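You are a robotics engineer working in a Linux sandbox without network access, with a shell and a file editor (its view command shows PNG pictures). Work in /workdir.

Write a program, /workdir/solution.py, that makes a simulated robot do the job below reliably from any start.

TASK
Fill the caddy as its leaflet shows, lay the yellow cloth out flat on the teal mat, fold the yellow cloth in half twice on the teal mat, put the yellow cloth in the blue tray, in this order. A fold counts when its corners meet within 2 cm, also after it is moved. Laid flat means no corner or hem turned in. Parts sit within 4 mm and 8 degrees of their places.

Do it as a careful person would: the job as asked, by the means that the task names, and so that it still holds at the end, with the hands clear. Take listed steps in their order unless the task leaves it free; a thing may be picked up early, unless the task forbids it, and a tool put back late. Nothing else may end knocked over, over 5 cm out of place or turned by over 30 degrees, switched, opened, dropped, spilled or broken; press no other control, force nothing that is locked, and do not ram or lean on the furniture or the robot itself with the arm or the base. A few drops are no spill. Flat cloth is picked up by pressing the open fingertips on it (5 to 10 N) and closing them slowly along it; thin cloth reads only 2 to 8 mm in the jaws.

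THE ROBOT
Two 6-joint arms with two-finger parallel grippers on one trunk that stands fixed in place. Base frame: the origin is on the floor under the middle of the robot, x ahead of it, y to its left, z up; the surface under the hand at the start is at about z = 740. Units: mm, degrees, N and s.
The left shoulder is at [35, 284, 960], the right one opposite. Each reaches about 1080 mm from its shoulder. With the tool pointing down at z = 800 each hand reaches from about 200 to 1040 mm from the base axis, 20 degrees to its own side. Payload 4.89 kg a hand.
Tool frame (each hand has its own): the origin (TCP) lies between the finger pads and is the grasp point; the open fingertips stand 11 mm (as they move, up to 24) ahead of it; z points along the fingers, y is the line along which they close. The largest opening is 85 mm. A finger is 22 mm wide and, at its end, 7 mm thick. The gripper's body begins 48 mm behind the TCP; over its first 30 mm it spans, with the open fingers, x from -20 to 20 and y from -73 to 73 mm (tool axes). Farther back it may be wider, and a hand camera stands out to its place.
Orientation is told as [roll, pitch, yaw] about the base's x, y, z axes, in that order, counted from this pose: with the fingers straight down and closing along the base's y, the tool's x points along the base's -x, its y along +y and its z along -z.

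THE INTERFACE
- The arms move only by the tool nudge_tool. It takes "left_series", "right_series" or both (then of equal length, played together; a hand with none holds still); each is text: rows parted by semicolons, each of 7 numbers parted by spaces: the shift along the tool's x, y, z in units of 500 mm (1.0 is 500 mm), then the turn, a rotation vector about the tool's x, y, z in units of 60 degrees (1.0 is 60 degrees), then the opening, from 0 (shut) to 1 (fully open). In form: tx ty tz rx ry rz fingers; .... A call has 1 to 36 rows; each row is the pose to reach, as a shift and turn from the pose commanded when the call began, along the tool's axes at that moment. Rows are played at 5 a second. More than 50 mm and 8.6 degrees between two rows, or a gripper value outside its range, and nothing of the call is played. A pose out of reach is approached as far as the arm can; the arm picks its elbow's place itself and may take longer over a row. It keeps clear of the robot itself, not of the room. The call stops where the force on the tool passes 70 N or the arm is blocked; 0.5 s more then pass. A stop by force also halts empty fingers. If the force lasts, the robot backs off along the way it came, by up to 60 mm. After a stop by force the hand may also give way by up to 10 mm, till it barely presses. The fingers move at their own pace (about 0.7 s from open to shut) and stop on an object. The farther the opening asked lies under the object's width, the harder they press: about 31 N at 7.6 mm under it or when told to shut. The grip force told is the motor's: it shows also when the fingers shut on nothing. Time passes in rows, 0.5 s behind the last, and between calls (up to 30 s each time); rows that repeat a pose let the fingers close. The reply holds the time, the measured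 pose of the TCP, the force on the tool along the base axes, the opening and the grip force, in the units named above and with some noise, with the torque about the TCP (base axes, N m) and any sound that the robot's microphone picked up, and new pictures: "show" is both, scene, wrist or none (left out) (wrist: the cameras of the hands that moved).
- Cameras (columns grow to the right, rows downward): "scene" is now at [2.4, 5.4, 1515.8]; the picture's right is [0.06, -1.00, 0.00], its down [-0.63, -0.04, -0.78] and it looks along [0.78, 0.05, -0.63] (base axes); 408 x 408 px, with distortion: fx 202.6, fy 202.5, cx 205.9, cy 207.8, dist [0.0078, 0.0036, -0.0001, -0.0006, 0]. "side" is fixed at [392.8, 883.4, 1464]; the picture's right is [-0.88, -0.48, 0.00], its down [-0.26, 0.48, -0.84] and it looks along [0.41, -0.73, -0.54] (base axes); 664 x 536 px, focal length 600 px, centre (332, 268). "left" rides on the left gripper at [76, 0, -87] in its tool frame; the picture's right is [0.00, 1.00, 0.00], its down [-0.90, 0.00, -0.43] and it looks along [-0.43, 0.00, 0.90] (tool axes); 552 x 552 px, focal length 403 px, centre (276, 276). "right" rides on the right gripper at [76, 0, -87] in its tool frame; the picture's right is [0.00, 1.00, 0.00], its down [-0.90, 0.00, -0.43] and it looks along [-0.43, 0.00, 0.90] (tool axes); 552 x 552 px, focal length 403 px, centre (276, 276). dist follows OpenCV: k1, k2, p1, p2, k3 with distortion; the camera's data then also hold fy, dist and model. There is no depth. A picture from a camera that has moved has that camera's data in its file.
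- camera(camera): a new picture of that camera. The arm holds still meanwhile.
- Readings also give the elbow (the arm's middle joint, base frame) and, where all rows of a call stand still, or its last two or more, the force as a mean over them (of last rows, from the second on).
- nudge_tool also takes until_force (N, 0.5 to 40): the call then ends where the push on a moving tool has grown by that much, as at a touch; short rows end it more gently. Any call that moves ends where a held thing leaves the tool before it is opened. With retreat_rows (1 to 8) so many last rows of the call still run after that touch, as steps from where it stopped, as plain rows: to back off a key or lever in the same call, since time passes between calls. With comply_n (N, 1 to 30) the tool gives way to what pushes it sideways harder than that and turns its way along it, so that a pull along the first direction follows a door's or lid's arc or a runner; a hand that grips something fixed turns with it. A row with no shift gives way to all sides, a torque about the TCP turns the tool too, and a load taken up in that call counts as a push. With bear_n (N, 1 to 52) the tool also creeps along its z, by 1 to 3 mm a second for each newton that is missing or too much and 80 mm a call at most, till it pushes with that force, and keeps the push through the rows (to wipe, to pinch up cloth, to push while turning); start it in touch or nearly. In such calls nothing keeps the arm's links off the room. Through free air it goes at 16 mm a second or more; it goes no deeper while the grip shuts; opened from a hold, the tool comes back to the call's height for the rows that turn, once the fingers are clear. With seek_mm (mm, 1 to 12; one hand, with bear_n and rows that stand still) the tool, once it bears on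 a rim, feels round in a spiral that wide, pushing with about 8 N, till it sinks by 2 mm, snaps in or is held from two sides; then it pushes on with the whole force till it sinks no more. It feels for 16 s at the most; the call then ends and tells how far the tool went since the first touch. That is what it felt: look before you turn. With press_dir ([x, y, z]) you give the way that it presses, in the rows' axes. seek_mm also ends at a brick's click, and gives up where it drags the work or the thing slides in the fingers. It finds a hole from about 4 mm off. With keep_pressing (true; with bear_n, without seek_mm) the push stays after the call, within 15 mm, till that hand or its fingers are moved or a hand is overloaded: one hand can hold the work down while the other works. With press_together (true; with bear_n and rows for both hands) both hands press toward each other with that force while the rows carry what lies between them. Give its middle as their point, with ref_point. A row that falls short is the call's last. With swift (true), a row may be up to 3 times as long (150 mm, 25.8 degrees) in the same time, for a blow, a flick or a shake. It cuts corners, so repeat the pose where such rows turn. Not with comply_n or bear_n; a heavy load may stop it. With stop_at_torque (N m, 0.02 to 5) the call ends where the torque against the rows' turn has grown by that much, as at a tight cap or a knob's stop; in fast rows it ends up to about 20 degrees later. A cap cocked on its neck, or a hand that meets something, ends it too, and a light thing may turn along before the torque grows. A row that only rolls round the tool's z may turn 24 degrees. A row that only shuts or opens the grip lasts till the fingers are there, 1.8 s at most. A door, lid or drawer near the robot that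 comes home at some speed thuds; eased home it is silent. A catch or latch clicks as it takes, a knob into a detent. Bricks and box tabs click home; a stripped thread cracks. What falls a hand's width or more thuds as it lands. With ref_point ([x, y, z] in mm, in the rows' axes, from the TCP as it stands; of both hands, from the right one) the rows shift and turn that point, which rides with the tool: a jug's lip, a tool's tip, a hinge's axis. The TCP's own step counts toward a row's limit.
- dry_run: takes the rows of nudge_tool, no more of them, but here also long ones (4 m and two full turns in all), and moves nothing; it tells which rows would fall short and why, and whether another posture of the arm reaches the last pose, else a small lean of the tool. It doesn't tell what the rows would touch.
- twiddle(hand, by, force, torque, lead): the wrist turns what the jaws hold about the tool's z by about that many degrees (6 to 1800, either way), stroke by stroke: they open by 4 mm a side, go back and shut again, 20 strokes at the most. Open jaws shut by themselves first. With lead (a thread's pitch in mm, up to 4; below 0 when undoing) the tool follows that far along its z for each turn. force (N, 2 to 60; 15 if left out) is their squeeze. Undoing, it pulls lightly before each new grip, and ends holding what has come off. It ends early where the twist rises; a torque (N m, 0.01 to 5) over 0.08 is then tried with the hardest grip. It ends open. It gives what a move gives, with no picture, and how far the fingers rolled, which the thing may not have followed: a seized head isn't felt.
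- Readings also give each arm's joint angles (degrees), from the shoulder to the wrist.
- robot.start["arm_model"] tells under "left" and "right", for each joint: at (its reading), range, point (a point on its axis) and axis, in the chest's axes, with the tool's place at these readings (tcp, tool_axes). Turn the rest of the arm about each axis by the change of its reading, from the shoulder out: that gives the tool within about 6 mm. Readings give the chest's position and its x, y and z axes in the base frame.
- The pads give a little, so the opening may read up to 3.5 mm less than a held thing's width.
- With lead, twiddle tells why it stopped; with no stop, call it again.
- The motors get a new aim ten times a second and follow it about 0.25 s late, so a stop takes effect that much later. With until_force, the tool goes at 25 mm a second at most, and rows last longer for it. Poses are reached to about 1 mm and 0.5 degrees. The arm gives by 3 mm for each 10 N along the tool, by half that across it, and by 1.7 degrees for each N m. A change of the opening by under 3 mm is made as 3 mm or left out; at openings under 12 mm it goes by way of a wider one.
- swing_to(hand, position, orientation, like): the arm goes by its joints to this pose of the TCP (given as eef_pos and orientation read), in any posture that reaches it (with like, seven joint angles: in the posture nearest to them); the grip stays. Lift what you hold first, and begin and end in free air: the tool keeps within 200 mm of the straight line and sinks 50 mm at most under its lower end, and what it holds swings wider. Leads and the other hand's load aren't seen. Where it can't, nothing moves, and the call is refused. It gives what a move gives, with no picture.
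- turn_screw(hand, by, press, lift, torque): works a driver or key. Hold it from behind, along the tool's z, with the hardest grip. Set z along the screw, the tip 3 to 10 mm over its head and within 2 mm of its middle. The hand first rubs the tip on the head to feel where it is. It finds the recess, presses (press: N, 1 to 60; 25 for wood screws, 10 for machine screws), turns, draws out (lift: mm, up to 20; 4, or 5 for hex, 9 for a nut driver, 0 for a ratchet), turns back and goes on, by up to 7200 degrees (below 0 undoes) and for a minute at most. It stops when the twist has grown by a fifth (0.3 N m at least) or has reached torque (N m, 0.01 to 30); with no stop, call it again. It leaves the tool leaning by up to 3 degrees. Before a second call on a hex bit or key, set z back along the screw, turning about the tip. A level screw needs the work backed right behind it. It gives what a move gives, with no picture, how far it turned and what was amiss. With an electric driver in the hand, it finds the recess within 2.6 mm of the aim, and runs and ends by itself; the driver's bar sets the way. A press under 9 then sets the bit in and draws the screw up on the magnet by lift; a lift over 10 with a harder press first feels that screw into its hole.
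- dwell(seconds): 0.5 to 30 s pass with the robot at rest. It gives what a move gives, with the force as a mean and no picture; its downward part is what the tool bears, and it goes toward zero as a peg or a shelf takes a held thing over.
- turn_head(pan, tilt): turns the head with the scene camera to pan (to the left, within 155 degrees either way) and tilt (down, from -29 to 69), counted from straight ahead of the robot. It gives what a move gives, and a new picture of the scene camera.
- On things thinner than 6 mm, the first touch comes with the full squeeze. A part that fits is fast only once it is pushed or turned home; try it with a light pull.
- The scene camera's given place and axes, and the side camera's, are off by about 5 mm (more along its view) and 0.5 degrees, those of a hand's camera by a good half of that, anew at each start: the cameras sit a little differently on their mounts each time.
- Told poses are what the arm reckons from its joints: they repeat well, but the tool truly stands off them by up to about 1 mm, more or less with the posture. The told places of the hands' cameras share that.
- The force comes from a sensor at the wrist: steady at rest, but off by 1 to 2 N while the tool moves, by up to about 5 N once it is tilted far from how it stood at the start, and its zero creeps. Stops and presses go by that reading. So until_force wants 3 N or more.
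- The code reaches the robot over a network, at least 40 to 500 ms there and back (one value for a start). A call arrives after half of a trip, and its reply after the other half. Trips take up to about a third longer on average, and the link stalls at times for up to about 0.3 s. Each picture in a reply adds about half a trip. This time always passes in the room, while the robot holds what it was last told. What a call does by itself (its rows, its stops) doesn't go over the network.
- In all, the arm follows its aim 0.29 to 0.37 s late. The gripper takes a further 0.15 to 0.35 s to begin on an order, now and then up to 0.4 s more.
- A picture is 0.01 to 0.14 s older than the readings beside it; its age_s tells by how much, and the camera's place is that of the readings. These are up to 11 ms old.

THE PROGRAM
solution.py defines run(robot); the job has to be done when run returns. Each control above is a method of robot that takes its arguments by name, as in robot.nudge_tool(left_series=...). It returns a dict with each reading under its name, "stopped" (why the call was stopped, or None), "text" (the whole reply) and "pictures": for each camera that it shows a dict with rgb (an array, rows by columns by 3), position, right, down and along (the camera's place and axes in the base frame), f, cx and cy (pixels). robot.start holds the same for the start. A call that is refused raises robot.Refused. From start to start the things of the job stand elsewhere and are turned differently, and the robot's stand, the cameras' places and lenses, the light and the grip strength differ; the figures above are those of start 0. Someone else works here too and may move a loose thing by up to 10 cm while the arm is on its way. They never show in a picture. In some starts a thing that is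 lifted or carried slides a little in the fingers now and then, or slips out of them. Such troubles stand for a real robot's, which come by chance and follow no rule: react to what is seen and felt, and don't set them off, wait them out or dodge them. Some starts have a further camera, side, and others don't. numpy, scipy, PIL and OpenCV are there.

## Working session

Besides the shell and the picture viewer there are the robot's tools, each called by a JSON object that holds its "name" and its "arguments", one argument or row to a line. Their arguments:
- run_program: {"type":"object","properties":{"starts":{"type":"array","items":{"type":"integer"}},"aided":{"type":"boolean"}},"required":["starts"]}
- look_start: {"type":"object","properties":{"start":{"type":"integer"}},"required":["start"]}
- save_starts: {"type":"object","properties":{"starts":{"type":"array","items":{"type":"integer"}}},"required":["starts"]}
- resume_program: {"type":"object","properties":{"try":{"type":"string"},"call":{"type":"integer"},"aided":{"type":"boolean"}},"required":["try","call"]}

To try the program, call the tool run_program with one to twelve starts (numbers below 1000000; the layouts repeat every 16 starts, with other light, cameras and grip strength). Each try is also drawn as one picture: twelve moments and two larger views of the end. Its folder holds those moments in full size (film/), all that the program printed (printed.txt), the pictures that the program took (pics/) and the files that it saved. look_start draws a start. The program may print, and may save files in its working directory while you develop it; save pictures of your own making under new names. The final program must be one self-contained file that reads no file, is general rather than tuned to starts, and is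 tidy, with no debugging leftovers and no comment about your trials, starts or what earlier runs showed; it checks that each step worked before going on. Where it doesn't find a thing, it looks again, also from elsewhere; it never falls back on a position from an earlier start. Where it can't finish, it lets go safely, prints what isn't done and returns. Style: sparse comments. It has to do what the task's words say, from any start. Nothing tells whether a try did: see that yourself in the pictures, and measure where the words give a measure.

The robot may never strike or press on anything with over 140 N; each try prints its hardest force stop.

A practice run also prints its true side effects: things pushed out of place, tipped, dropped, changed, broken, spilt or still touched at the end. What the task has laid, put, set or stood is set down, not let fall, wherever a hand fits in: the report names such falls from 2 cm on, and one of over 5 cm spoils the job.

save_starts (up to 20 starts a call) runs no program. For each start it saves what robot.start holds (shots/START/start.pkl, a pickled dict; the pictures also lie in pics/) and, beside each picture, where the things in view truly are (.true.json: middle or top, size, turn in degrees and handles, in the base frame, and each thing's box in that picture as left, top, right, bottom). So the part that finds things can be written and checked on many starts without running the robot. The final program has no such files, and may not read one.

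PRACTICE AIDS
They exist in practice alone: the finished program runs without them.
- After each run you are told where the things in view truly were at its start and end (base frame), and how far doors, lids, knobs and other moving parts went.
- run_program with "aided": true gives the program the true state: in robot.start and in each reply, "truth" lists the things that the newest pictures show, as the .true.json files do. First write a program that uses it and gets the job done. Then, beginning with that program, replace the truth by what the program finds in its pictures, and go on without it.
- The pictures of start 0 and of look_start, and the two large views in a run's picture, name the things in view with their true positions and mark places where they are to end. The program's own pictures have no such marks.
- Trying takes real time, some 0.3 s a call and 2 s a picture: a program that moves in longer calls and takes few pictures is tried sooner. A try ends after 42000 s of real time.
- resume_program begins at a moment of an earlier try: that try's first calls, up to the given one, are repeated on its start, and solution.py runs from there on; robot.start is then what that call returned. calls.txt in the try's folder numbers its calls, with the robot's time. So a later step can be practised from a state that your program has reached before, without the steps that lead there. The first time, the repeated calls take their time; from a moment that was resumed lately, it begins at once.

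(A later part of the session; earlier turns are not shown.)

```bash
cd /workdir; cat src/c_rig.py src/d_bench.py
```

```text
# ---------------------------------------------------------------- arms

SHORT = "the arm falls short"


class Arm:
    """Closed-form reach of one arm, from the model that the robot gives."""

    def __init__(self, start, hand):
        model = start["arm_model"][hand]
        p = np.array(model["point"], float)
        across = np.array(model["axis"][1], float)
        self.base = p[0] + start["chest position"]
        self.length = sum(norm(v - across * (v @ across)) for v in (p[3] - p[1], p[4] - p[3]))
        self.offset = float((p[5] - p[0]) @ across)
        self.wrist = abs(float((p[6] - p[5]) @ model["axis"][5]))
        self.tool = abs(float((model["tcp"] - p[5]) @ model["axis"][6]))

    def bearing(self, position):
        w = np.asarray(position[:2]) - self.base[:2]
        return heading(w) - np.degrees(np.arcsin(np.clip(self.offset / max(norm(w), 1.0), -1, 1)))

    def solve(self, pose):
        """The arm's spare length, and the wrist's roll, at this pose."""
        axes = axes_of(pose)
        centre = pose[:3] - self.tool * axes[:, 2]
        out = at(toward(self.bearing(centre)), 0.0)
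        across = np.cross(UP, out)
        link = unit(np.cross(axes[:, 2], across))
        joint = centre - self.base - self.wrist * link
        roll = np.degrees(np.arctan2(np.cross(link, axes[:, 0]) @ axes[:, 2], -link @ axes[:, 0]))
        return self.length - np.hypot(joint @ out, joint[2]), roll

    def reaches(self, *poses, spare=6.0):
        return all(left >= spare and abs(roll) <= 166 for left, roll in map(self.solve, poses))

    def drawn_in(self, pose, by):
        return shifted(pose, at(-by * unit(pose[:2] - self.base[:2]), 0))

    def within(self, pose, spare):
        """The pose, drawn toward the shoulder till the arm has this much length to spare."""
        while self.solve(pose)[0] < spare and norm(pose[:2] - self.base[:2]) > 400:
            pose = self.drawn_in(pose, max(1.0, spare - self.solve(pose)[0]))
        return pose

    def unwound(self, pose):
        """The same pose, its yaw counted so that going straight to it stays in the wrist's range."""
        bearing = self.bearing(pose[:3] - self.tool * axes_of(pose)[:, 2])
        roll = self.solve(pose)[1]
        return np.r_[pose[:3], bearing + roll + wrap(pose[3] - bearing - roll), pose[4:]]


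class Rig:
    """Moves the hands through poses given in the base frame."""

    def __init__(self, robot):
        self.robot = robot
        self.reply = robot.start
        self.arms = {hand: Arm(robot.start, hand) for hand in HANDS}
        self.gaps = {hand: min(WIDE, self.gap(hand)) for hand in HANDS}
        self.mounts = {}
        self.gains = {name: white_gains(picture) for name, picture in robot.start["pictures"].items()}

    def pose(self, hand):
        roll, pitch, yaw = self.reply[hand + "_orientation"]
        return self.arms[hand].unwound(pose_of(self.reply[hand + "_eef_pos"], yaw, -pitch, roll))

    def gap(self, hand):
        return float(self.reply[hand + "_finger_gap"])

    def force(self, hand):
        return np.array(self.reply[hand + "_wrist_force"], float)

    def play(self, rows, **options):
        """Plays rows of (pose, gap) for one hand or both; returns why the robot stopped, if it did."""
        total, done = len(next(iter(rows.values()))), 0
        while done < total:
            origin = {hand: self.pose(hand) for hand in rows}
            count = min(36, total - done)
            while count > 1 and any(norm(r[done + count - 1][0][3:] - origin[h][3:]) > 165 for h, r in rows.items()):
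                count -= 1
            series = {}
            for hand, own in rows.items():
                axes = axes_of(origin[hand])
                lines = []
                for pose, gap in own[done:done + count]:
                    shift = axes.T @ (pose[:3] - origin[hand][:3]) / 500
                    rotation = Rotation.from_matrix(axes.T @ axes_of(pose)).as_rotvec(degrees=True) / 60
                    lines.append(" ".join(f"{v:.5f}" for v in (*shift, *rotation, np.clip(gap / WIDE, 0, 1))))
                    self.gaps[hand] = gap
                series[hand + "_series"] = ";".join(lines)
            try:
                self.reply = self.robot.nudge_tool(**series, **options)
            except self.robot.Refused as refusal:
                return str(refusal)
            done += count
            if self.reply["stopped"]:
                return self.reply["stopped"]
            if "bear_n" not in options and any(norm(self.pose(h)[:3] - r[done - 1][0][:3]) > 14 for h, r in rows.items()):
                return SHORT
        return None

    def move(self, paths, step=36.0, gaps=None, settle=1, **options):
        """Moves through the poses of each hand's path, leg by leg, the hands keeping time."""
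        here = {hand: self.pose(hand) for hand in paths}
        rows = {hand: [] for hand in paths}
        gaps = {**self.gaps, **(gaps or {})}
        for leg in zip(*paths.values()):
            goal = {hand: self.arms[hand].unwound(pose) for hand, pose in zip(paths, leg)}
            n = int(max(max(norm(goal[h][:3] - here[h][:3]) / step,
                            np.abs(goal[h][3:] - here[h][3:]).sum() / 7.5) for h in paths)) + 1
            for hand in paths:
                between = [self.arms[hand].within(p, 4) for p in np.linspace(here[hand], goal[hand], n + 1)[1:-1]]
                rows[hand] += [(p, gaps[hand]) for p in between + [goal[hand]]]
            here = goal
        return self.play({hand: r + r[-1:] * settle for hand, r in rows.items()}, **options)

    def go(self, hand, *poses, gap=None, **options):
        return self.move({hand: poses}, gaps=None if gap is None else {hand: gap}, **options)

    def grip(self, gaps, rows=3, **options):
        """Takes the fingers evenly to these openings while the hands stand still."""
        return self.play({hand: [(self.pose(hand), g) for g in np.r_[np.linspace(self.gaps[hand], gap, rows + 1)[1:], gap]]
                          for hand, gap in gaps.items()}, **options)

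    def view(self, camera, picture=None):
        picture = picture or self.robot.camera(camera=camera)["pictures"][camera]
        gains = self.gains[camera] if camera in self.gains else white_gains(picture)
        return View(picture, gains, self.mounts.get(camera), self.gap(camera) if camera in HANDS else None)


# ---------------------------------------------------------------- the work bench

@functools.lru_cache(maxsize=None)
def hand_balls(gap):
    """Balls (x, y, z, radius) in tool axes that cover the hand and its camera."""
    points = np.vstack([(a + b) / 2 for block in gripper_blocks(gap)[:4]
                        for a, b in itertools.combinations_with_replacement(block, 2)])
    points = np.unique(np.rint(points), axis=0)
    return np.vstack([np.c_[points, np.zeros(len(points))], [0, 0, -95, 45], [0, 0, -160, 48],
                      [*(CAMERA + [5, 0, -15]), 32], [45, 0, -115, 22], [-50, 0, -125, 30]])


def eye_pose(target, distance, yaw, lean, above=6.0):
    """The tool pose whose camera sees the target at this distance, some degrees above the picture's middle."""
    axes = axes_of(pose_of((0, 0, 0), yaw, lean))
    along = axes @ turn([0, 1, 0], above - CAMERA_TILT) @ UP
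    return pose_of(target - distance * along - axes @ CAMERA, yaw, lean)


class Bench:
    """What is known of the table, and how to get about over it."""

    def __init__(self, robot):
        self.rig = Rig(robot)
        self.table = 740.0
        self.mat = self.caddy = self.block = self.tray = self.edge = None
        self.parts = [Part("mould", "purple")] + [Part(kind, colour) for kind in RINGS for colour in ("white", "pink")]
        self.holds = {}

    def on_mat(self, x, y, z=0.0):
        return placed([x, y, z], self.mat)

    def ground(self, xy):
        if self.caddy is not None and (np.abs(own_axes(xy, self.caddy)) < (115, 85)).all():
            return self.table + CADDY_FLOOR
        return self.table + MAT_HEIGHT * (np.abs(own_axes(xy, self.mat)).max() < MAT_SIDE / 2 + 12)

    def loose(self):
        return [part for part in self.parts if part.kind != "rod" and not part.seated and part.where is not None]

    def columns(self, skip=None):
        """What stands in the way, as upright cylinders (x, y, top, radius)."""
        found = [part.body() for part in self.parts if part.where is not None and part is not skip]
        if self.caddy is not None:
            pieces = np.array([(side * x, y, z, r) for x, y, _, r, z in RINGS.values() for side in (-1, 1)]
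                              + [(x, MOULD_SEAT[1], CADDY_FLOOR + 4, 29) for x in (-28, 0, 28)]
                              + [(*point, 36) for point in sheet_of(170, 110, CADDY_FLOOR - 3, 4)])
            found.append(np.c_[placed(pieces[:, :3], self.caddy), pieces[:, 3]])
        if self.block is not None:
            found.append(np.c_[placed(sheet_of(80, 30, 35, 6), self.block), np.full(36, 14)])
        if self.tray is not None:
            found.append(np.c_[placed(rectangle(212, 212, TRAY_RIM, 14), self.tray), np.full(56, 8)])
        return np.vstack(found + [[0, 0, 0, 0]])

    def clearance(self, poses, gap, skip=None, load=None):
        """The least room, at each pose, between the hand with its load and what stands on the table."""
        balls = hand_balls(round(gap))
        if load is not None:
            balls = np.vstack([balls, np.c_[load, np.zeros(len(load))]])
        columns, room = self.columns(skip), []
        for pose in poses:
            points = balls[:, :3] @ axes_of(pose).T + pose[:3]
            near = columns[(np.linalg.norm(columns[:, :2] - pose[:2], axis=1) < 260) | (columns[:, 3] == 0)]
            beside = np.linalg.norm(points[:, None, :2] - near[:, :2], axis=2) - near[:, 3]
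            free = np.maximum(beside, points[:, None, 2] - near[:, 2]).min(1)
            if self.mat is not None:
                # The leaflet leans back behind the mat.
                ahead, aside = (own_axes(points, self.mat) - (LEAFLET, -110)).T
                free = np.minimum(free, np.maximum(0.87 * (0.58 * (points[:, 2] - self.table) - ahead), -aside))
            free = np.minimum(free, np.where(balls[:, 3] > 0, points[:, 2] - self.table, np.inf))
            room.append((free - balls[:, 3]).min())
        return np.array(room)

    def route(self, hand, goal, gap, skip=None, load=None):
        """The lowest of a few simple ways to the goal that stays in reach and clear of things."""
        arm = self.rig.arms[hand]
        start, goal = self.rig.pose(hand), arm.unwound(goal)
        need = min(14.0, self.clearance([start, goal], gap, skip, load).min() - 2)
        spare = min(4.0, arm.solve(start)[0] - 1)
        across = at(unit(spin(90)[:2, :2] @ (goal - start)[:2]), 0)
        lowest = min(start[2], goal[2])
        # A loose part may have been moved into the way since it was seen, so a load passes above its height.
        for part in self.loose() if load is not None and norm((goal - start)[:2]) > 40 else ():
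            if part is not skip:
                lowest = max(lowest, part.body()[:, 2].max() - 3 - (load @ axes_of(goal)[2]).min())
        heights = np.arange(lowest, max(lowest + 200, self.table + 300), 20)
        detours = ((0, 0), (60, 0), (0, 70), (0, -70), (130, 0), (220, 0))
        for room, z, (inward, aside) in itertools.product((need, need - 10), heights, detours):
            ends = [at_height(p, max(p[2], z)) for p in (start, goal)]
            ends = [p if arm.reaches(p, spare=spare) else arm.within(p, 8) for p in ends]
            vias = [shifted(arm.drawn_in(ends[0] + share * (ends[1] - ends[0]), inward), aside * across)
                    for share in (0.25, 0.75) if inward or aside]
            path = [start, ends[0], *vias, ends[1], goal]
            path = [b for a, b in zip(path, path[1:]) if norm(b - a) > 1e-6] or [goal]
            steps = [p for a, b in zip([start] + path, path) for p in np.linspace(a, b, int(norm(b - a) / 12) + 2)]
            if arm.reaches(*steps, spare=spare) and all(self.clearance([p], gap, skip, load)[0] >= room for p in steps):
                return path
        raise Trouble(f"no free way for the {hand} hand")

    def travel(self, hand, goal, gap=None, **options):
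        """Takes a hand to the goal. One that holds a part keeps its grip."""
        hold = self.holds.get(hand)
        gap = self.rig.gaps[hand] if gap is None or hold else gap
        path = self.route(hand, goal, max(gap, self.rig.gap(hand)), hold and hold.part, hold and hold.load())
        return self.rig.go(hand, *path, gap=gap, **options)

    def park(self, hand):
        """Takes a hand out of the other's way and out of the pictures."""
        arm = self.rig.arms[hand]
        side = np.sign(arm.base[1])
        y = side * np.clip(side * self.mat[1] + 420, 380, 620)
        goal = pose_of((540, y, self.table + 280), arm.bearing((540, y)))
        if norm(self.rig.pose(hand)[:3] - goal[:3]) > 30:
            self.travel(hand, goal, WIDE)

    def look(self, hand, xy, distance=330.0, roll=0.0, lean=0.0):
        """A picture of a place on the table, from as nearly this side and distance as the arm allows."""
        arm = self.rig.arms[hand]
        target, yaw = at(xy, self.table + 15), arm.bearing(xy) + roll
        tilts = [lean + more * np.sign(np.cos(np.radians(roll))) for more in (0, 7, 14, 21)]
        poses = [eye_pose(target, distance, yaw, tilt) for tilt in tilts]
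        poses = [at_height(pose, max(pose[2], self.table + 150 + 90 * (hand in self.holds))) for pose in poses]
        pose = next((p for p in poses if arm.reaches(p, spare=15)), poses[-1])
        self.travel(hand, arm.within(pose, 15), WIDE, settle=2)
        return self.rig.view(hand)

    def spot(self, shape, view, xy, span, least, supported=0.55, allowed=None, z=None):
        """Where the picture shows this shape within span of xy, or None."""
        best = (0.0, None)
        for where, score in shape.candidates([view], at(xy, self.table if z is None else z), span, allowed):
            if score >= least:
                where = shape.fit([view], where, reaches=(12, 7, 4, 2))
                support, seen = shape.support(view, where)
                if support > supported and seen > 0.45 and score * support * seen > best[0]:
                    best = (score * support * seen, where)
        return best[1]

    def onlooker(self, xy, hands=HANDS):
        """The hand to look at this place with. The other one gets out of its way."""
        hand = max(hands, key=lambda h: 250 * (h == "left") - norm(xy - self.rig.arms[h].base[:2]))
        self.park(other(hand))
        return hand

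    def search(self, name, finder, first, hands=HANDS):
        """Looks here and there over the table till the finder has its thing."""
        places = [(x, y) for y in (0, 220, 420, -220, -420, 620) for x in (-90, 90)]
        places = [self.on_mat(x, y)[:2] for x, y in places]
        for k, xy in enumerate([first, first] + sorted(places, key=lambda p: norm(p - first))):
            found = finder(self.look(self.onlooker(xy, hands), xy, 340, roll=(0, 70, -40)[min(k, 2)]), xy)
            if found is not None:
                return found
        raise Trouble(f"the {name} is nowhere to be seen")

    def find_mat(self):
        rig = self.rig
        views = [rig.view(name, picture) for name, picture in rig.robot.start["pictures"].items() if name != "side"]
        for pan in (0, 30, -30, None):
            where, score = next(MAT.candidates(views, np.array([800.0, 0.0, self.table]), 600))
            if score > 0.5:
                self.mat = stand(where, self.table, wrap(where[3], 90))
                return
            if pan is not None:
                views = [rig.view("scene", rig.robot.turn_head(pan=pan, tilt=42)["pictures"]["scene"])]
        raise Trouble("the teal mat is nowhere to be seen")

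    def find_caddy(self, hands=HANDS):
        first = self.on_mat(50, 380)[:2] if self.caddy is None else self.caddy[:2]
        self.caddy = self.search("caddy", lambda view, xy: self.spot(CADDY, view, xy, 200, 0.5, 0.4), first, hands)

    def find_tray(self):
        first = self.on_mat(-90, -335)[:2] if self.tray is None else self.tray[:2]
        self.tray = self.search("blue tray", lambda view, xy: self.spot(TRAY, view, xy, 200, 0.6), first, ["right"])

    def find_edge(self, views):
        """How far the table's near edge lies from the mat's middle."""
        steps = -MAT_SIDE / 2 - np.arange(6.0, 200.0)
        grid = np.stack(np.meshgrid(steps, np.arange(-180.0, 180.0, 6.0), [0.0]), -1)[:, :, 0]
        found = []
        for view in views:
            pixels = view.project(placed(grid, self.mat))
            pale, seen = view.sample(view.colour("white"), pixels) > 0.5, view.sample(view.clear, pixels) > 0.9
            for row, shown in zip(pale, seen):
                k = np.argmin(row)
                from_above = own_axes(view.place, self.mat)[0] > steps[k] + 5
                if k > 5 and from_above and shown[:k + 8].all() and not row[k:k + 8].any():
                    found.append(steps[k] + 0.5)
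        return float(np.median(found)) if len(found) >= 10 else None

    def survey(self):
        """Finds the fixtures and measures how the hands' cameras sit."""
        rig = self.rig
        self.find_mat()
        for _ in range(3):
            self.find_caddy()
            views = [self.look("left", self.caddy[:2], *how)
                     for how in ((225, 0, 0), (250, -75, -10), (270, -150, -20), (260, 110, -15))]
            mount, caddy = CADDY.calibrate(views, self.caddy, 1.0)
            if min(CADDY.support(view, caddy)[0] for view in views) > 0.8:
                break
        else:
            raise Trouble("the pictures of the caddy do not agree")
        rig.mounts["left"], self.caddy, self.table = mount, caddy, caddy[2]
        self.park("left")
        self.mat[2] = self.table
        views = [self.look("right", self.on_mat(x, y)[:2], *how)
                 for x, y, *how in ((-20, -20, 400, 0, 0), (-110, -110, 230, -100, -15),
                                    (-20, -40, 380, 150, -20), (-100, -110, 240, 60, -15))]
        self.mat = MAT.fit(views[:1], self.mat, reaches=(30, 14, 7, 3))
        rig.mounts["right"], mat = MAT.calibrate(views, self.mat, 0.1)
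        self.mat = stand(mat, self.table, mat[3])
        self.edge = self.find_edge(views)
        if self.edge is None:
            first = self.on_mat(-MAT_SIDE / 2, 0)[:2]
            self.edge = self.search("table's edge", lambda view, _: self.find_edge([view]), first)
        self.find_tray()
        return views


def other(hand):
    return HANDS[1 - HANDS.index(hand)]
```

```bash
cd /workdir; sed -n 1,290p src/e_caddy.py
```

```text
# ---------------------------------------------------------------- filling the caddy

class Clasp(NamedTuple):
    """How a part is held."""
    width: float
    squeeze: float
    height: float  # of the held point on the part
    ahead: float  # how far ahead of the TCP that point lies
    along: float = 0.0  # how far it lies from the mould's middle
    lean: float = 0.0  # the tool's lean and bank are counted from the part's own upright
    bank: float = 0.0
    play: float = 19.0

    @property
    def opening(self):
        return self.width + self.play


class Part:
    """A part of the set: how it looks, how it is held and where it belongs in the caddy."""

    # the usual clasp, height, radius
    SIZES = {"mould": (Clasp(46.0, 5.0, 11.5, 17.0), 16.0, 25.0), "pot": (Clasp(41.5, 5.0, 32.0, 7.0), 41.0, 21.0),
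             "cup": (Clasp(55.0, 16.0, 52.0, 7.0), 62.0, 28.0), "rod": (Clasp(9.0, 7.0, 92.0, 10.0), 110.0, 5.0)}
    LEANS = (0, 9, -9, 17, -17, 25, -25, 33, -33, 43, 39, 47, -43, -39, -47)

    def __init__(self, kind, colour):
        self.kind, self.colour, self.name = kind, colour, f"{colour} {kind}"
        self.clasp, self.height, self.radius = self.SIZES[kind]
        self.lift = 58 if kind == "rod" else 26
        self.likeness = {"white cup": 0.55, "pink cup": 0.72}.get(self.name, 0.7)
        self.where, self.seated, self.stray = None, False, False
        if kind == "mould":
            self.shape, self.seat, self.rim = MOULD, at(MOULD_SEAT, CADDY_FLOOR), 6.0
            self.foot = oblong(102, 47, 0, 24)
        else:
            x, y, _, _, top = RINGS[kind]
            self.shape = None if kind == "rod" else {"pot": pot_shape, "cup": cup_shape}[kind](colour)
            self.seat, self.rim = np.array([SIDES[colour] * x, y, CADDY_FLOOR]), min(top - CADDY_FLOOR, 30)
            self.foot, self.round = circle(self.radius, 0, 14), Round(kind, colour)

    def body(self):
        """Upright cylinders (x, y, top, radius) that cover the part where it is."""
        if self.kind == "mould":
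            tops = placed([(x, 0, self.height) for x in (-28, 0, 28)], self.where)
        else:
            slant = norm(tilt_of(self.where)[:2, 2])
            inset = slant * self.radius / 2
            heights = np.linspace(self.height - inset, inset, 1 + int(slant * self.height / 8))
            tops = placed(np.outer(heights, UP), self.where) + slant * self.radius * UP
        return np.c_[tops, np.full(len(tops), self.radius)]

    def way_round(self, view, where):
        return by_wells(view, where)[1] if self.kind == "mould" else where

    def top_clasps(self, steep):
        """Ways to hold the part so that it can be stood upright. The steep ones take it up from its side, too."""
        return [self.clasp._replace(lean=lean, play=play) for play in ((19, 10) if self.stray else (19,))
                for lean in self.LEANS if abs(lean) < 35 or steep]

    def other_clasps(self):
        """Ways to hold it that only serve to lay it somewhere else: off its middle, round its waist, or by its ends."""
        usual, middle = self.clasp._replace(play=10), self.height / 2
        if self.kind == "mould":
            return [usual._replace(along=along, ahead=usual.ahead + more, lean=lean, play=8) for more in (0, 3)
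                    for lean in self.LEANS[:9] for along in sorted(range(-42, 43, 6), key=abs)]
        shares = (0.5, 0.3, 0.7, 0.1, 0.9) + (0.02, 0.98) * (self.kind == "rod")
        widths = [2 * (self.round.foot + share * (self.round.top - self.round.foot)) for share in shares]
        waists = [usual._replace(width=width, height=share * self.height, lean=way * (90 + lean))
                  for share, width in zip(shares, widths) for lean in self.LEANS for way in (1, -1)]
        ends = [usual._replace(width=self.height, squeeze=6, height=middle, bank=bank) for bank in (90, -90)]
        return [clasp._replace(ahead=usual.ahead + more, play=play) for play in ((10, 6) if self.kind == "rod" else (10,))
                for more in (0, 9) for clasp in waists + ends * (self.kind != "rod")]

    def grasp(self, where, yaw, clasp):
        axes = axes_of(pose_of((0, 0, 0), yaw, clasp.lean, clasp.bank))
        if self.kind == "mould":
            held = where[:3] + at(clasp.along * toward(where[3]), clasp.height + 11 * abs(axes[2, 0]))
            return backed(pose_of(held, yaw, clasp.lean), clasp.ahead)
        tilt = tilt_of(where)
        grasp = backed(pose_with(where[:3] + clasp.height * tilt[:, 2], tilt @ axes), clasp.ahead)
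        # The fingertips go no lower than the part does.
        underside = where[2] + min(0.0, self.height * tilt[2, 2]) - self.round.foot * norm(tilt[:2, 2])
        tips = grasp[2] + (gripper_blocks(clasp.width)[0] @ (tilt @ axes)[2]).min()
        return shifted(grasp, max(0.0, underside + 0.5 - tips) * UP)

    def laid(self, spot, way):
        """Where the part is when it lies on this spot, a round one with its top pointing this way."""
        if self.kind == "mould":
            return stand(spot, spot[2], 2 * way)
        axis = unit(at(self.height * toward(way), self.round.top - self.round.foot))
        return pointing(spot[:3] + at(-self.height / 2 * toward(way), self.round.foot), axis)


class Hold:
    """How a part sits in a hand."""

    def __init__(self, rig, hand, part, where, clasp):
        self.rig, self.hand, self.part, self.clasp = rig, hand, part, clasp
        self.usual = clasp in part.top_clasps(True)
        self.take(where)
        self.foot[1] = -clasp.height * self.axes[1, 2]

    def take(self, where):
        pose = self.rig.pose(self.hand)
        self.foot = (where[:3] - pose[:3]) @ axes_of(pose)
        self.axes = axes_of(pose).T @ tilt_of(where) @ spin(where[3])

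    def where(self):
        pose = self.rig.pose(self.hand)
        axes = axes_of(pose) @ self.axes
        where = pointing(pose[:3] + axes_of(pose) @ self.foot, axes[:, 2])
        return np.r_[where[:3], heading(axes[:, 0] @ tilt_of(where)), where[4:]]

    def pose_for(self, goal, yaw):
        """The tool pose that has the part at the goal."""
        axes = tilt_of(goal) @ spin(goal[3] if self.part.kind == "mould" else yaw) @ self.axes.T
        return pose_with(goal[:3] - axes @ self.foot, axes)

    def reaches(self, goal, yaw):
        pose = self.pose_for(goal, yaw)
        return self.rig.arms[self.hand].reaches(pose, shifted(pose, (self.part.rim + 24) * UP), spare=4.5)

    def load(self):
        """Points of the part in tool axes, with room for it to slide down."""
        heights = (-10, min(self.part.height, 30)) if self.usual else np.linspace(0, self.part.height, 5)
        return np.vstack([self.part.foot + z * UP for z in heights]) @ self.axes.T + self.foot

    def lost(self):
        return self.rig.reply[self.hand + "_gripper_force"] < 0.8

    def measure(self, view, touched=False):
        """Finds where the part has slid to in the fingers. After a touch it has stood on the rim or in the seat."""
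        part, expected, yaw = self.part, self.where(), self.rig.pose(self.hand)[3]
        shape = held_shape(part.kind, self.rig.gap(self.hand))
        ahead, aside = (np.r_[toward(yaw + a), 0, 0, 0, 0] for a in (0, 90))
        swing = np.roll(aside, 4) - np.radians(self.clasp.height) * ahead
        sway = np.roll(ahead, 4) + np.radians(self.clasp.height) * aside
        twist = [YAW] * (part.kind == "mould")
        enough = 0.6 if twist else 0.85
        where = shape.fit([view], expected, [X, Y] + twist, (7, 4, 2))
        best = (shape.support(view, where)[0] * (norm(where[:2] - expected[:2]) < 2), where)
        free = [(0.1 if touched else 8) * Z, (5 if twist else 1) * ahead, 0.7 * aside,
                (2 if touched else 0.7) * swing, 2 * sway]
        starts = itertools.product((0, part.rim) if touched else (0, 6, 12, 18), (0, 4, -4, 9, -9), (0, 4, -4))
        for drop, a, b in sorted(starts, key=lambda s: min(s[0], 18) / 3 + abs(s[1]) + abs(s[2])):
            if best[0] < enough:
                where = shape.fit([view], expected - drop * Z + a * swing + b * sway, free + twist, (12, 7, 4, 2), firm=2.0)
                best = max(best, (shape.support(view, where)[0] - 0.01 * (abs(a) + abs(b)), where), key=lambda pair: pair[0])
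        note("hold", round(best[0], 2), np.r_[own_axes(best[1], expected), (best[1] - expected)[2:]])
        if best[0] > enough - 0.15:
            self.take(best[1])


class Filler:
    """Puts the parts into the caddy in the leaflet's order."""

    def __init__(self, bench):
        self.bench, self.rig = bench, bench.rig

    def run(self, views):
        bench = self.bench
        bench.park("right")
        for part in bench.parts:
            if part.kind != "rod":
                part.where = self.spot(part, views, bench.mat[:2], 300)
        self.find_block()
        for part in bench.parts:
            if part.where is None:
                self.find(part)
        for part in bench.parts:
            for _ in range(12):
                if part.where is None:
                    self.find(part)
                if not part.seated:
                    self.bring(part)
            if not part.seated:
                raise Trouble(f"the {part.name} is not in its place")

    def seat_of(self, part):
        caddy = self.bench.caddy
        where = placed(part.seat, caddy)
        return stand(where, where[2], caddy[3])

    # -- seeing the parts

    def open_ground(self, part, ground):
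        """Which of these points a loose part can be at."""
        free = (np.abs(own_axes(ground, self.bench.caddy)) > (120, 90)).any(-1)
        free |= np.linalg.norm(ground - part.where[:2], axis=-1) < 20 if part.where is not None else False
        return free & (np.abs(own_axes(ground, self.bench.mat)[..., 0]) < MAT_SIDE / 2 + 45)

    def spot(self, part, views, xy, span):
        """Where the pictures show this loose part, or None."""
        bench, allowed = self.bench, functools.partial(self.open_ground, part)
        for view in views:
            where = bench.spot(part.shape, view, xy, span, part.likeness, 0.55, allowed, bench.ground(xy))
            if where is not None:
                where = stand(where, bench.ground(where), where[3])
                return part.way_round(view, part.shape.fit([view], where, reaches=(5, 3, 2)))
        return None

    def spot_stray(self, part, xy):
        """Where pictures from three sides show this round part, in whatever attitude, or None."""
        bench, shape = self.bench, part.round
        solids = [] if part.kind == "rod" else [c for c in bench.columns(part) if c[2] > bench.table + 25]

        def allowed(middles):
            inside = [(np.linalg.norm(middles[..., :2] - c[:2], axis=-1) < c[3]) & (middles[..., 2] < c[2]) for c in solids]
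            ahead, above = own_axes(middles, bench.mat)[..., 0], middles[..., 2] - bench.table
            return (ahead > bench.edge) & (ahead < LEAFLET) & (above > shape.foot - 3) & ~np.any(inside, 0)

        for span, distance, rolls, least in ((190, 330, (0, 110, -110), 0.45), (50, 260, (-90, 20, 130), 0.55)):
            hand = bench.onlooker(xy)
            views = [bench.look(hand, xy, distance, roll) for roll in rolls]
            for view in views:
                # The leaflet has pictures of the parts.
                view.hide_beyond(*(bench.on_mat(LEAFLET - 3, y) for y in (0, 100)))
            pose, score = shape.locate(views, at(xy, bench.table), span, allowed)
            note("stray", part.name, span, xy, round(score, 2), pose[:3], (100 * pose[3:]).round())
            if score < least:
                return None
            xy = pose[:2]
        on_caddy = bench.ground(xy) > bench.table + MAT_HEIGHT
        axis = UP if abs(pose[5]) > (0.997 if on_caddy else 0.98) else pose[3:] * np.sign(pose[5])
        ends = pose[:3] + np.outer((-0.5, 0.5), np.sign(pose[5]) * part.height * axis)
        for end, radius in zip(ends, (shape.foot, shape.top)):
            resting = bench.ground(end) + radius * norm(axis[:2])
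            end[2] = resting if abs(end[2] - resting) < 3 else end[2]
        if part.kind == "rod" and (abs(axis[2]) > 0.25 or part.where is None):
            ends = sorted(ends, key=lambda end: end[2])
        elif part.kind == "rod":
            # Its ends look alike; most likely its foot is the one that is nearer to where the foot was.
            ends = sorted(ends, key=lambda end: norm(end - part.where[:3]))
        return pointing(ends[0], ends[1] - ends[0])

    def spot_on_caddy(self, part):
        """Where the mould has come down on the caddy, perhaps aslant on a ring, or None."""
        bench, shape = self.bench, part.shape
        bench.park("right")
        views = [bench.look("left", part.where[:2], 270, roll) for roll in (0, -100)]
        best = (0.6, None)
        for rise in (CADDY_FLOOR, 18, 24, 44):
            for where, score in shape.candidates(views, at(part.where, bench.table + rise), 110, count=2):
                if score > part.likeness:
                    where = shape.fit(views, where, shape.free + [Z, TILT_X, TILT_Y], (12, 7, 4, 2), firm=0.3)
                    best = max(best, (min(shape.support(view, where)[0] for view in views), where), key=lambda pair: pair[0])
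        note("astray", best)
        return part.way_round(views[0], best[1]) if best[1] is not None and best[1][2] > bench.table + CADDY_FLOOR / 2 else None

    def spot_rods(self, view, xy, span):
        """Finds the block and which rod stands in which of its holes."""
        bench = self.bench
        block = bench.spot(BLOCK, view, xy, span, 0.7)
        if block is None:
            return None
        bench.block = block
        holes = [stand(placed([x, 0, 0], block), bench.table + 5) for x in (-28, 28)]
        waiting = [part for part in bench.parts if part.kind == "rod" and not part.seated]
        for part in waiting:
            shares = [view.shows("pink" if part.colour == "pink" else "pale", placed(np.outer(range(33, 52, 2), UP), hole))
                      for hole in holes]
            k = int(np.argmax([share for share, _ in shares]))
            part.where = holes[k] if shares[k][0] > 0.6 else None
        return block

    def find_block(self):
        bench = self.bench
        first = bench.on_mat(-150, 310)[:2] if bench.block is None else bench.block[:2]
        bench.search("rod block", lambda view, xy: self.spot_rods(view, xy, 200), first)

    def find(self, part):
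        """Looks for a loose part, which may have fallen over."""
        bench, last, where = self.bench, part.where, None
        if part.kind == "rod":
            self.find_block()
            where, part.where = part.where, last
        elif part.kind == "mould" and last is not None and (np.abs(own_axes(last, bench.caddy)) < (170, 140)).all():
            where = self.spot_on_caddy(part)

        def finder(view, xy):
            plain = part.kind == "mould" or last is None and part.kind != "rod"
            standing = self.spot(part, [view], xy, 220) if plain else None
            part.stray = standing is None and part.kind != "mould"
            return self.spot_stray(part, xy) if part.stray else standing

        part.stray = part.kind == "mould"
        first = part.body().mean(0) if last is not None else bench.block if part.kind == "rod" else bench.mat
        part.where = bench.search(part.name, finder, first[:2]) if where is None else where
```

```bash
cd /workdir; sed -n 291,560p src/e_caddy.py; cat src/i_run.py
```

```text
        note("found", part.name, part.stray, part.where)

    def refresh(self, view, xy):
        """Takes note of loose parts that this picture shows somewhere else."""
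        for part in self.bench.loose():
            if part.stray or norm(part.where[:2] - xy) > 220:
                continue
            where = part.shape.fit([view], part.where, reaches=(7, 4, 2))
            stays, seen = part.shape.support(view, where)
            if stays > 0.85 and seen > 0.45:
                part.where = part.way_round(view, where)
            else:
                where = self.spot(part, [view], part.where[:2], 115)
                if where is not None and (norm(where[:2] - part.where[:2]) < 12
                                          or part.shape.support(view, where)[0] > max(0.7, stays + 0.1)):
                    part.where = where

    # -- planning

    def holds(self, hand, part, where, clasp):
        """The yaws about its axis from which this hand can hold the part there, with a cost for each."""
        arm, found = self.rig.arms[hand], {}
        rise, gap = (part.lift + 14, clasp.opening) if where is part.where else (part.rim + 24, clasp.width + 12)
        lying = part.kind == "mould" or 70 < norm(where[4:]) < 110 and not clasp.bank
        for yaw in (0, 180) + (10, 170, 190, 350) * (clasp.play < 8) if lying else range(0, 360, 10):
            pose = part.grasp(where, where[3] + yaw, clasp)
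            # Leaning further would bring the wrist too near the table.
            if norm(pose[4:]) < 51 and abs(pose[5]) < 28 and arm.reaches(pose, shifted(pose, rise * UP), backed(pose, 60)):
                room = self.bench.clearance([pose, backed(pose, 25), backed(pose, 55)], gap, part).min()
                if room > min(3, clasp.play / 4):
                    spare, roll = arm.solve(pose)
                    found[yaw] = abs(roll) / 60 + max(0, 16 - room) / 3 + max(0, 25 - spare) / 10 + norm(pose[4:]) / 16
                    if part.kind == "rod" and where is not part.where and not where[4:].any():
                        # From this side the rod's foot is seen against the bare plate.
                        found[yaw] += max(0, abs(wrap(yaw - 270)) - 30) / 15 + 8 * (clasp.lean < -35)
        return found

    def plan(self, hand, part, goals, clasps):
        """How this hand can take the part to one of the goals: the goal, the clasp and both yaws."""
        best = (np.inf, None)
        for k, clasp in enumerate(clasps):
            order = k / len(clasps)
            picks = self.holds(hand, part, part.where, clasp)
            for goal in goals if picks and order + min(picks.values()) < best[0] else ():
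                puts = self.holds(hand, part, goal, clasp)
                for a, b in itertools.product(picks, puts):
                    cost = order + picks[a] + puts[b]
                    if cost < best[0] and (a == b or part.kind != "mould"):
                        best = (cost, (goal, clasp, part.where[3] + a, goal[3] + b))
        return best[1]

    def moves(self, part):
        """What can be done for a part, best first: the part to move, the hand, the goals, the clasps, and if to its seat."""
        for hand in HANDS:
            yield part, hand, [self.seat_of(part)], part.top_clasps(part.stray and part.kind == "rod"), True
        crowd = [p for p in self.bench.loose() if p is not part and norm(p.where[:2] - part.where[:2]) < 130]
        for moved in [part] + sorted(crowd, key=lambda p: norm(p.where[:2] - part.where[:2])):
            spots = self.halfway(moved)
            for hand in HANDS[::-1] if moved.kind != "rod" else ():
                yield moved, hand, spots, moved.top_clasps(moved.stray and moved.kind != "mould"), False
            for hand, way in itertools.product(HANDS, (180, 135, 225)) if moved.stray else ():
                yield moved, hand, [moved.laid(spot, way) for spot in spots[::2]], moved.other_clasps(), False

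    def halfway(self, part):
        """Free spots on the mat, nearest to the left arm first, to set a part down at."""
        bench = self.bench
        columns = bench.columns(part)
        spots = [bench.on_mat(x, y, MAT_HEIGHT) for x in range(-130, 131, 20) for y in range(-130, 131, 20)]
        room = [min(45, (np.linalg.norm(columns[:, :2] - s[:2], axis=1) - columns[:, 3]).min() - part.foot[:, 0].max())
                for s in spots]
        base = self.rig.arms["left"].base[:2]
        order = sorted(range(len(spots)), key=lambda k: max(norm(spots[k][:2] - base), 820) - 4 * room[k])
        return [stand(spots[k], spots[k][2], yaw) for k in order[:6] for yaw in ((0, 90) if part.kind == "mould" else (0,))]

    # -- handling

    def bring(self, part):
        """One try at taking the part to its seat or nearer to it, or else at moving a part that crowds it."""
        for moved, hand, goals, clasps, to_seat in self.moves(part):
            plan = self.plan(hand, moved, goals, clasps)
            if plan:
                break
        else:
            raise Trouble(f"the {part.name} is out of reach")
        goal, clasp, pick_yaw, put_yaw = plan
        note("bring", moved.name, hand, to_seat, tuple(clasp), round(pick_yaw), round(put_yaw), moved.where.round(1))
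        self.bench.park(other(hand))
        pick_yaw = self.approach(hand, moved, pick_yaw, clasp)
        hold = None if pick_yaw is None else self.seize(hand, moved, pick_yaw, clasp)
        if hold is not None:
            self.put(hold, goal, put_yaw, to_seat)

    def approach(self, hand, part, yaw, clasp):
        """Brings the hand near the part and has a last look. Returns the yaw to take it from, or None to plan anew."""
        bench, rig = self.bench, self.rig
        was = part.where
        bench.travel(hand, backed(part.grasp(was, yaw, clasp), 60), clasp.opening if part.stray else WIDE, settle=2)
        if part.stray:
            return yaw
        view = rig.view(hand)
        if part.kind == "rod":
            seen = self.spot_rods(view, bench.block[:2], 115) is not None and part.where is not None
        else:
            self.refresh(view, was[:2])
            seen = part.where is not was
        if not seen:
            part.where = was
            self.find(part)
            return None
        if part.kind == "mould":
            yaw += wrap(part.where[3] - was[3])
        note("seen", (part.where - was)[:4].round(1))
        stayed = norm(part.where[:2] - was[:2]) < 12 and abs(wrap(yaw - rig.pose(hand)[3])) < 15
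        return yaw if stayed and bench.clearance([part.grasp(part.where, yaw, clasp)], clasp.opening, part)[0] > 1 else None

    def seize(self, hand, part, yaw, clasp):
        """Closes on the part and lifts it clear; returns the hold, or None if the fingers met something on the way."""
        bench, rig, grasp = self.bench, self.rig, part.grasp(part.where, yaw, clasp)
        rig.go(hand, backed(grasp, 45), gap=clasp.opening, settle=2)
        if rig.go(hand, grasp, step=5, settle=1, until_force=6) and norm(rig.pose(hand)[:3] - grasp[:3]) > 3:
            note("stopped", rig.reply["stopped"])
            rig.go(hand, backed(grasp, 60))
            self.find(part)
            return None
        for _ in range(3):
            if not rig.grip({hand: clasp.width - clasp.squeeze}, rows=3):
                break
        note("gripped", rig.gap(hand), rig.reply[hand + "_gripper_force"], rig.reply["stopped"])
        where = np.r_[part.where[:3], yaw, part.where[4:]]
        if part.kind == "mould":
            # The jaws level it across, but not lengthwise.
            across = left_of(toward(yaw))
            where = np.r_[part.where[:4], (part.where[4:] @ across) * across]
        hold = bench.holds[hand] = Hold(rig, hand, part, where, clasp)
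        lifted = at_height(rig.pose(hand), max(grasp[2] + part.lift, bench.ground(grasp) + clasp.height + 20))
        for _ in range(8 if part.stray else 0):
            if bench.clearance([lifted], clasp.width, part, hold.load())[0] < 8:
                lifted = shifted(lifted, 10 * UP)
        rig.go(hand, rig.arms[hand].within(lifted, 4), step=10)
        note("lifted", rig.gap(hand), rig.reply[hand + "_gripper_force"], rig.reply["stopped"])
        return hold

    def let_go(self):
        """Sets a held part down on whatever is under it."""
        rig = self.rig
        while self.bench.holds:
            hand, hold = self.bench.holds.popitem()
            rig.go(hand, shifted(rig.pose(hand), (self.bench.table - hold.where()[2]) * UP), step=5, until_force=4)
            rig.grip({hand: hold.clasp.opening}, rows=1)
            rig.go(hand, backed(rig.pose(hand), 70), step=15)

    def carry(self, hold, goal):
        """Takes the hand to the goal; tells whether the part is still in it."""
        for _ in range(4):
            if hold.lost() or not self.bench.travel(hold.hand, goal, step=24, settle=2):
                break
            note("stopped", self.rig.reply["stopped"])
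        return not hold.lost()

    def put(self, hold, goal, yaw, to_seat):
        """Carries the held part to the goal and sets it down there, or on the mat if it will not go in."""
        bench, rig, hand, part = self.bench, self.rig, hold.hand, hold.part
        touches, sought = 0, False
        for attempt in range(10):
            if to_seat and attempt >= (9 if part.kind == "rod" else 5):
                goal, yaw, to_seat = self.replan(hold)
            elif hold.usual and not hold.reaches(goal, yaw):
                goal, yaw, to_seat = self.replan(hold, goal if to_seat else None)
            rim = part.rim if to_seat else 0.0
            aside = at(toward(yaw) * 12 * (to_seat and part.kind == "rod"), rim + 24)
            if not self.carry(hold, shifted(hold.pose_for(goal, yaw), aside)):
                break
            view = rig.view(hand)
            note("carried", rig.gap(hand), rig.reply[hand + "_gripper_force"])
            if hold.usual and hold.clasp.lean > -35:
                hold.measure(view, touches > 0)
            if to_seat and not self.caddy_in(view, part, yaw) and not sought:
                note("CADDY MOVED")
                sought = True
                bench.find_caddy([hand])
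                self.move_caddy(bench.caddy)
                goal, yaw, to_seat = self.replan(hold, self.seat_of(part))
                continue
            goal = self.seat_of(part) if to_seat else goal
            down = hold.pose_for(goal, yaw)
            left = self.lower(hold, down, rim)
            if hold.lost() or not to_seat or left < (rim - 10 if touches and part.kind == "rod" else min(6, rim / 2 + 1)):
                break
            hold.take(hold.where() - (left - rim) * Z)
            touches += 1
        del bench.holds[hand]
        lost = hold.lost()
        if lost: note("LOST", hold.where())
        part.where, part.stray = stand(hold.where(), bench.ground(hold.where())) if lost else goal, False
        rig.grip({hand: hold.clasp.width + 12}, rows=1)
        rig.go(hand, *(rig.arms[hand].within(backed(rig.pose(hand), by), 4) for by in (30, 65)), step=15, settle=2)
        if to_seat and not lost:
            self.confirm(rig.view(hand), part)
        if lost or not hold.usual or to_seat and not part.seated:
            self.find(part)

    def replan(self, hold, seat=None):
        """Where the part can be set down as it is held: the goal, the yaw, and whether that is its seat."""
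        part = hold.part
        for goal in [seat] * (seat is not None) + (self.halfway(part) if part.kind != "rod" else []):
            yaws = self.holds(hold.hand, part, goal, hold.clasp)
            yaws = {goal[3] + yaw: cost for yaw, cost in yaws.items()
                    if abs(wrap(hold.pose_for(goal, goal[3] + yaw)[3] - goal[3] - yaw)) < 90
                    and hold.reaches(goal, goal[3] + yaw)}
            if yaws:
                return goal, min(yaws, key=yaws.get), goal is seat
        raise Trouble(f"there is no place to set the {part.name} down")

    def lower(self, hold, down, rim):
        """Lowers the part till it bears; returns how far it stopped short."""
        rig, hand = self.rig, hold.hand
        rod = hold.part.kind == "rod"
        rig.go(hand, shifted(down, (rim + 14) * UP), shifted(down, (rim + 6) * UP), step=10, settle=2)
        rig.go(hand, shifted(down, -14 * UP), step=3, until_force=7 if rod else 3)
        note("down", (rig.pose(hand) - down)[:3].round(1), rig.force(hand))
        if rod and rig.pose(hand)[2] - down[2] > rim - 5 and not hold.lost():
            rig.grip({hand: rig.gaps[hand]}, bear_n=7, seek_mm=3, press_dir=list(-UP @ axes_of(down)))
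            note("seek", (rig.pose(hand) - down)[:3].round(1), rig.reply["stopped"])
        return rig.pose(hand)[2] - down[2]

    def confirm(self, view, part):
        """Checks that the part sits in its seat; if not, finds where it is."""
        self.move_caddy(CADDY.fit([view], self.bench.caddy, reaches=(4, 2), firm=1.0))
        seat = self.seat_of(part)
        if part.kind == "rod":
            share = view.shows("pink" if part.colour == "pink" else "pale", placed(np.outer(range(45, 100, 3), UP), seat))[0]
            part.seated, where = share > 0.8, seat
            note("confirm", round(share, 2))
        else:
            if part.kind == "mould":
                match, where = by_wells(view, seat)
                seen = match > 0.3
            else:
                where = part.shape.fit([view], seat, reaches=(12, 7, 4, 2))
                seen = part.shape.support(view, where)[0] > 0.5
            part.seated = seen and norm(where[:2] - seat[:2]) < 3.2 and abs(wrap(where[3] - seat[3])) < 6
            note("confirm", seen, (where - seat)[:4])
        part.where = seat if part.seated else where

    def caddy_in(self, view, part, yaw):
        """Measures the caddy anew; tells whether the picture shows the part's seat where it should be."""
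        caddy = CADDY.fit([view], self.bench.caddy, reaches=(9, 5, 3, 2))
        seat = placed(part.seat, caddy)
        shape, where = (CADDY, caddy) if part.kind == "mould" else (ring_shape(part.kind), stand(seat, seat[2], yaw))
        note("caddy", (caddy - self.bench.caddy)[:4].round(2), np.round(shape.support(view, where), 2))
        if shape.support(view, where)[0] < 0.55:
            return False
        self.move_caddy(caddy)
        return True

    def move_caddy(self, caddy):
        self.bench.caddy = caddy
        for part in self.bench.parts:
            if part.seated:
                part.where = self.seat_of(part)


def run(robot):
    bench = Bench(robot)
    filler, cloth = Filler(bench), None
    try:
        filler.run(bench.survey())
        cloth = Cloth(bench)
        cloth.run()
    except Exception as trouble:
        missing = [f"the {part.name} is not in the caddy" for part in bench.parts if not part.seated]
        print(f"Stopped: {trouble}. Not done:", "; ".join(missing + list(Cloth.STEPS[cloth.done if cloth else 0:])))
        with contextlib.suppress(Trouble):
            filler.let_go()
            if cloth:
                cloth.set_down()
    for hand in HANDS if bench.mat is not None else ():
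        with contextlib.suppress(Trouble):
            bench.park(hand)
```

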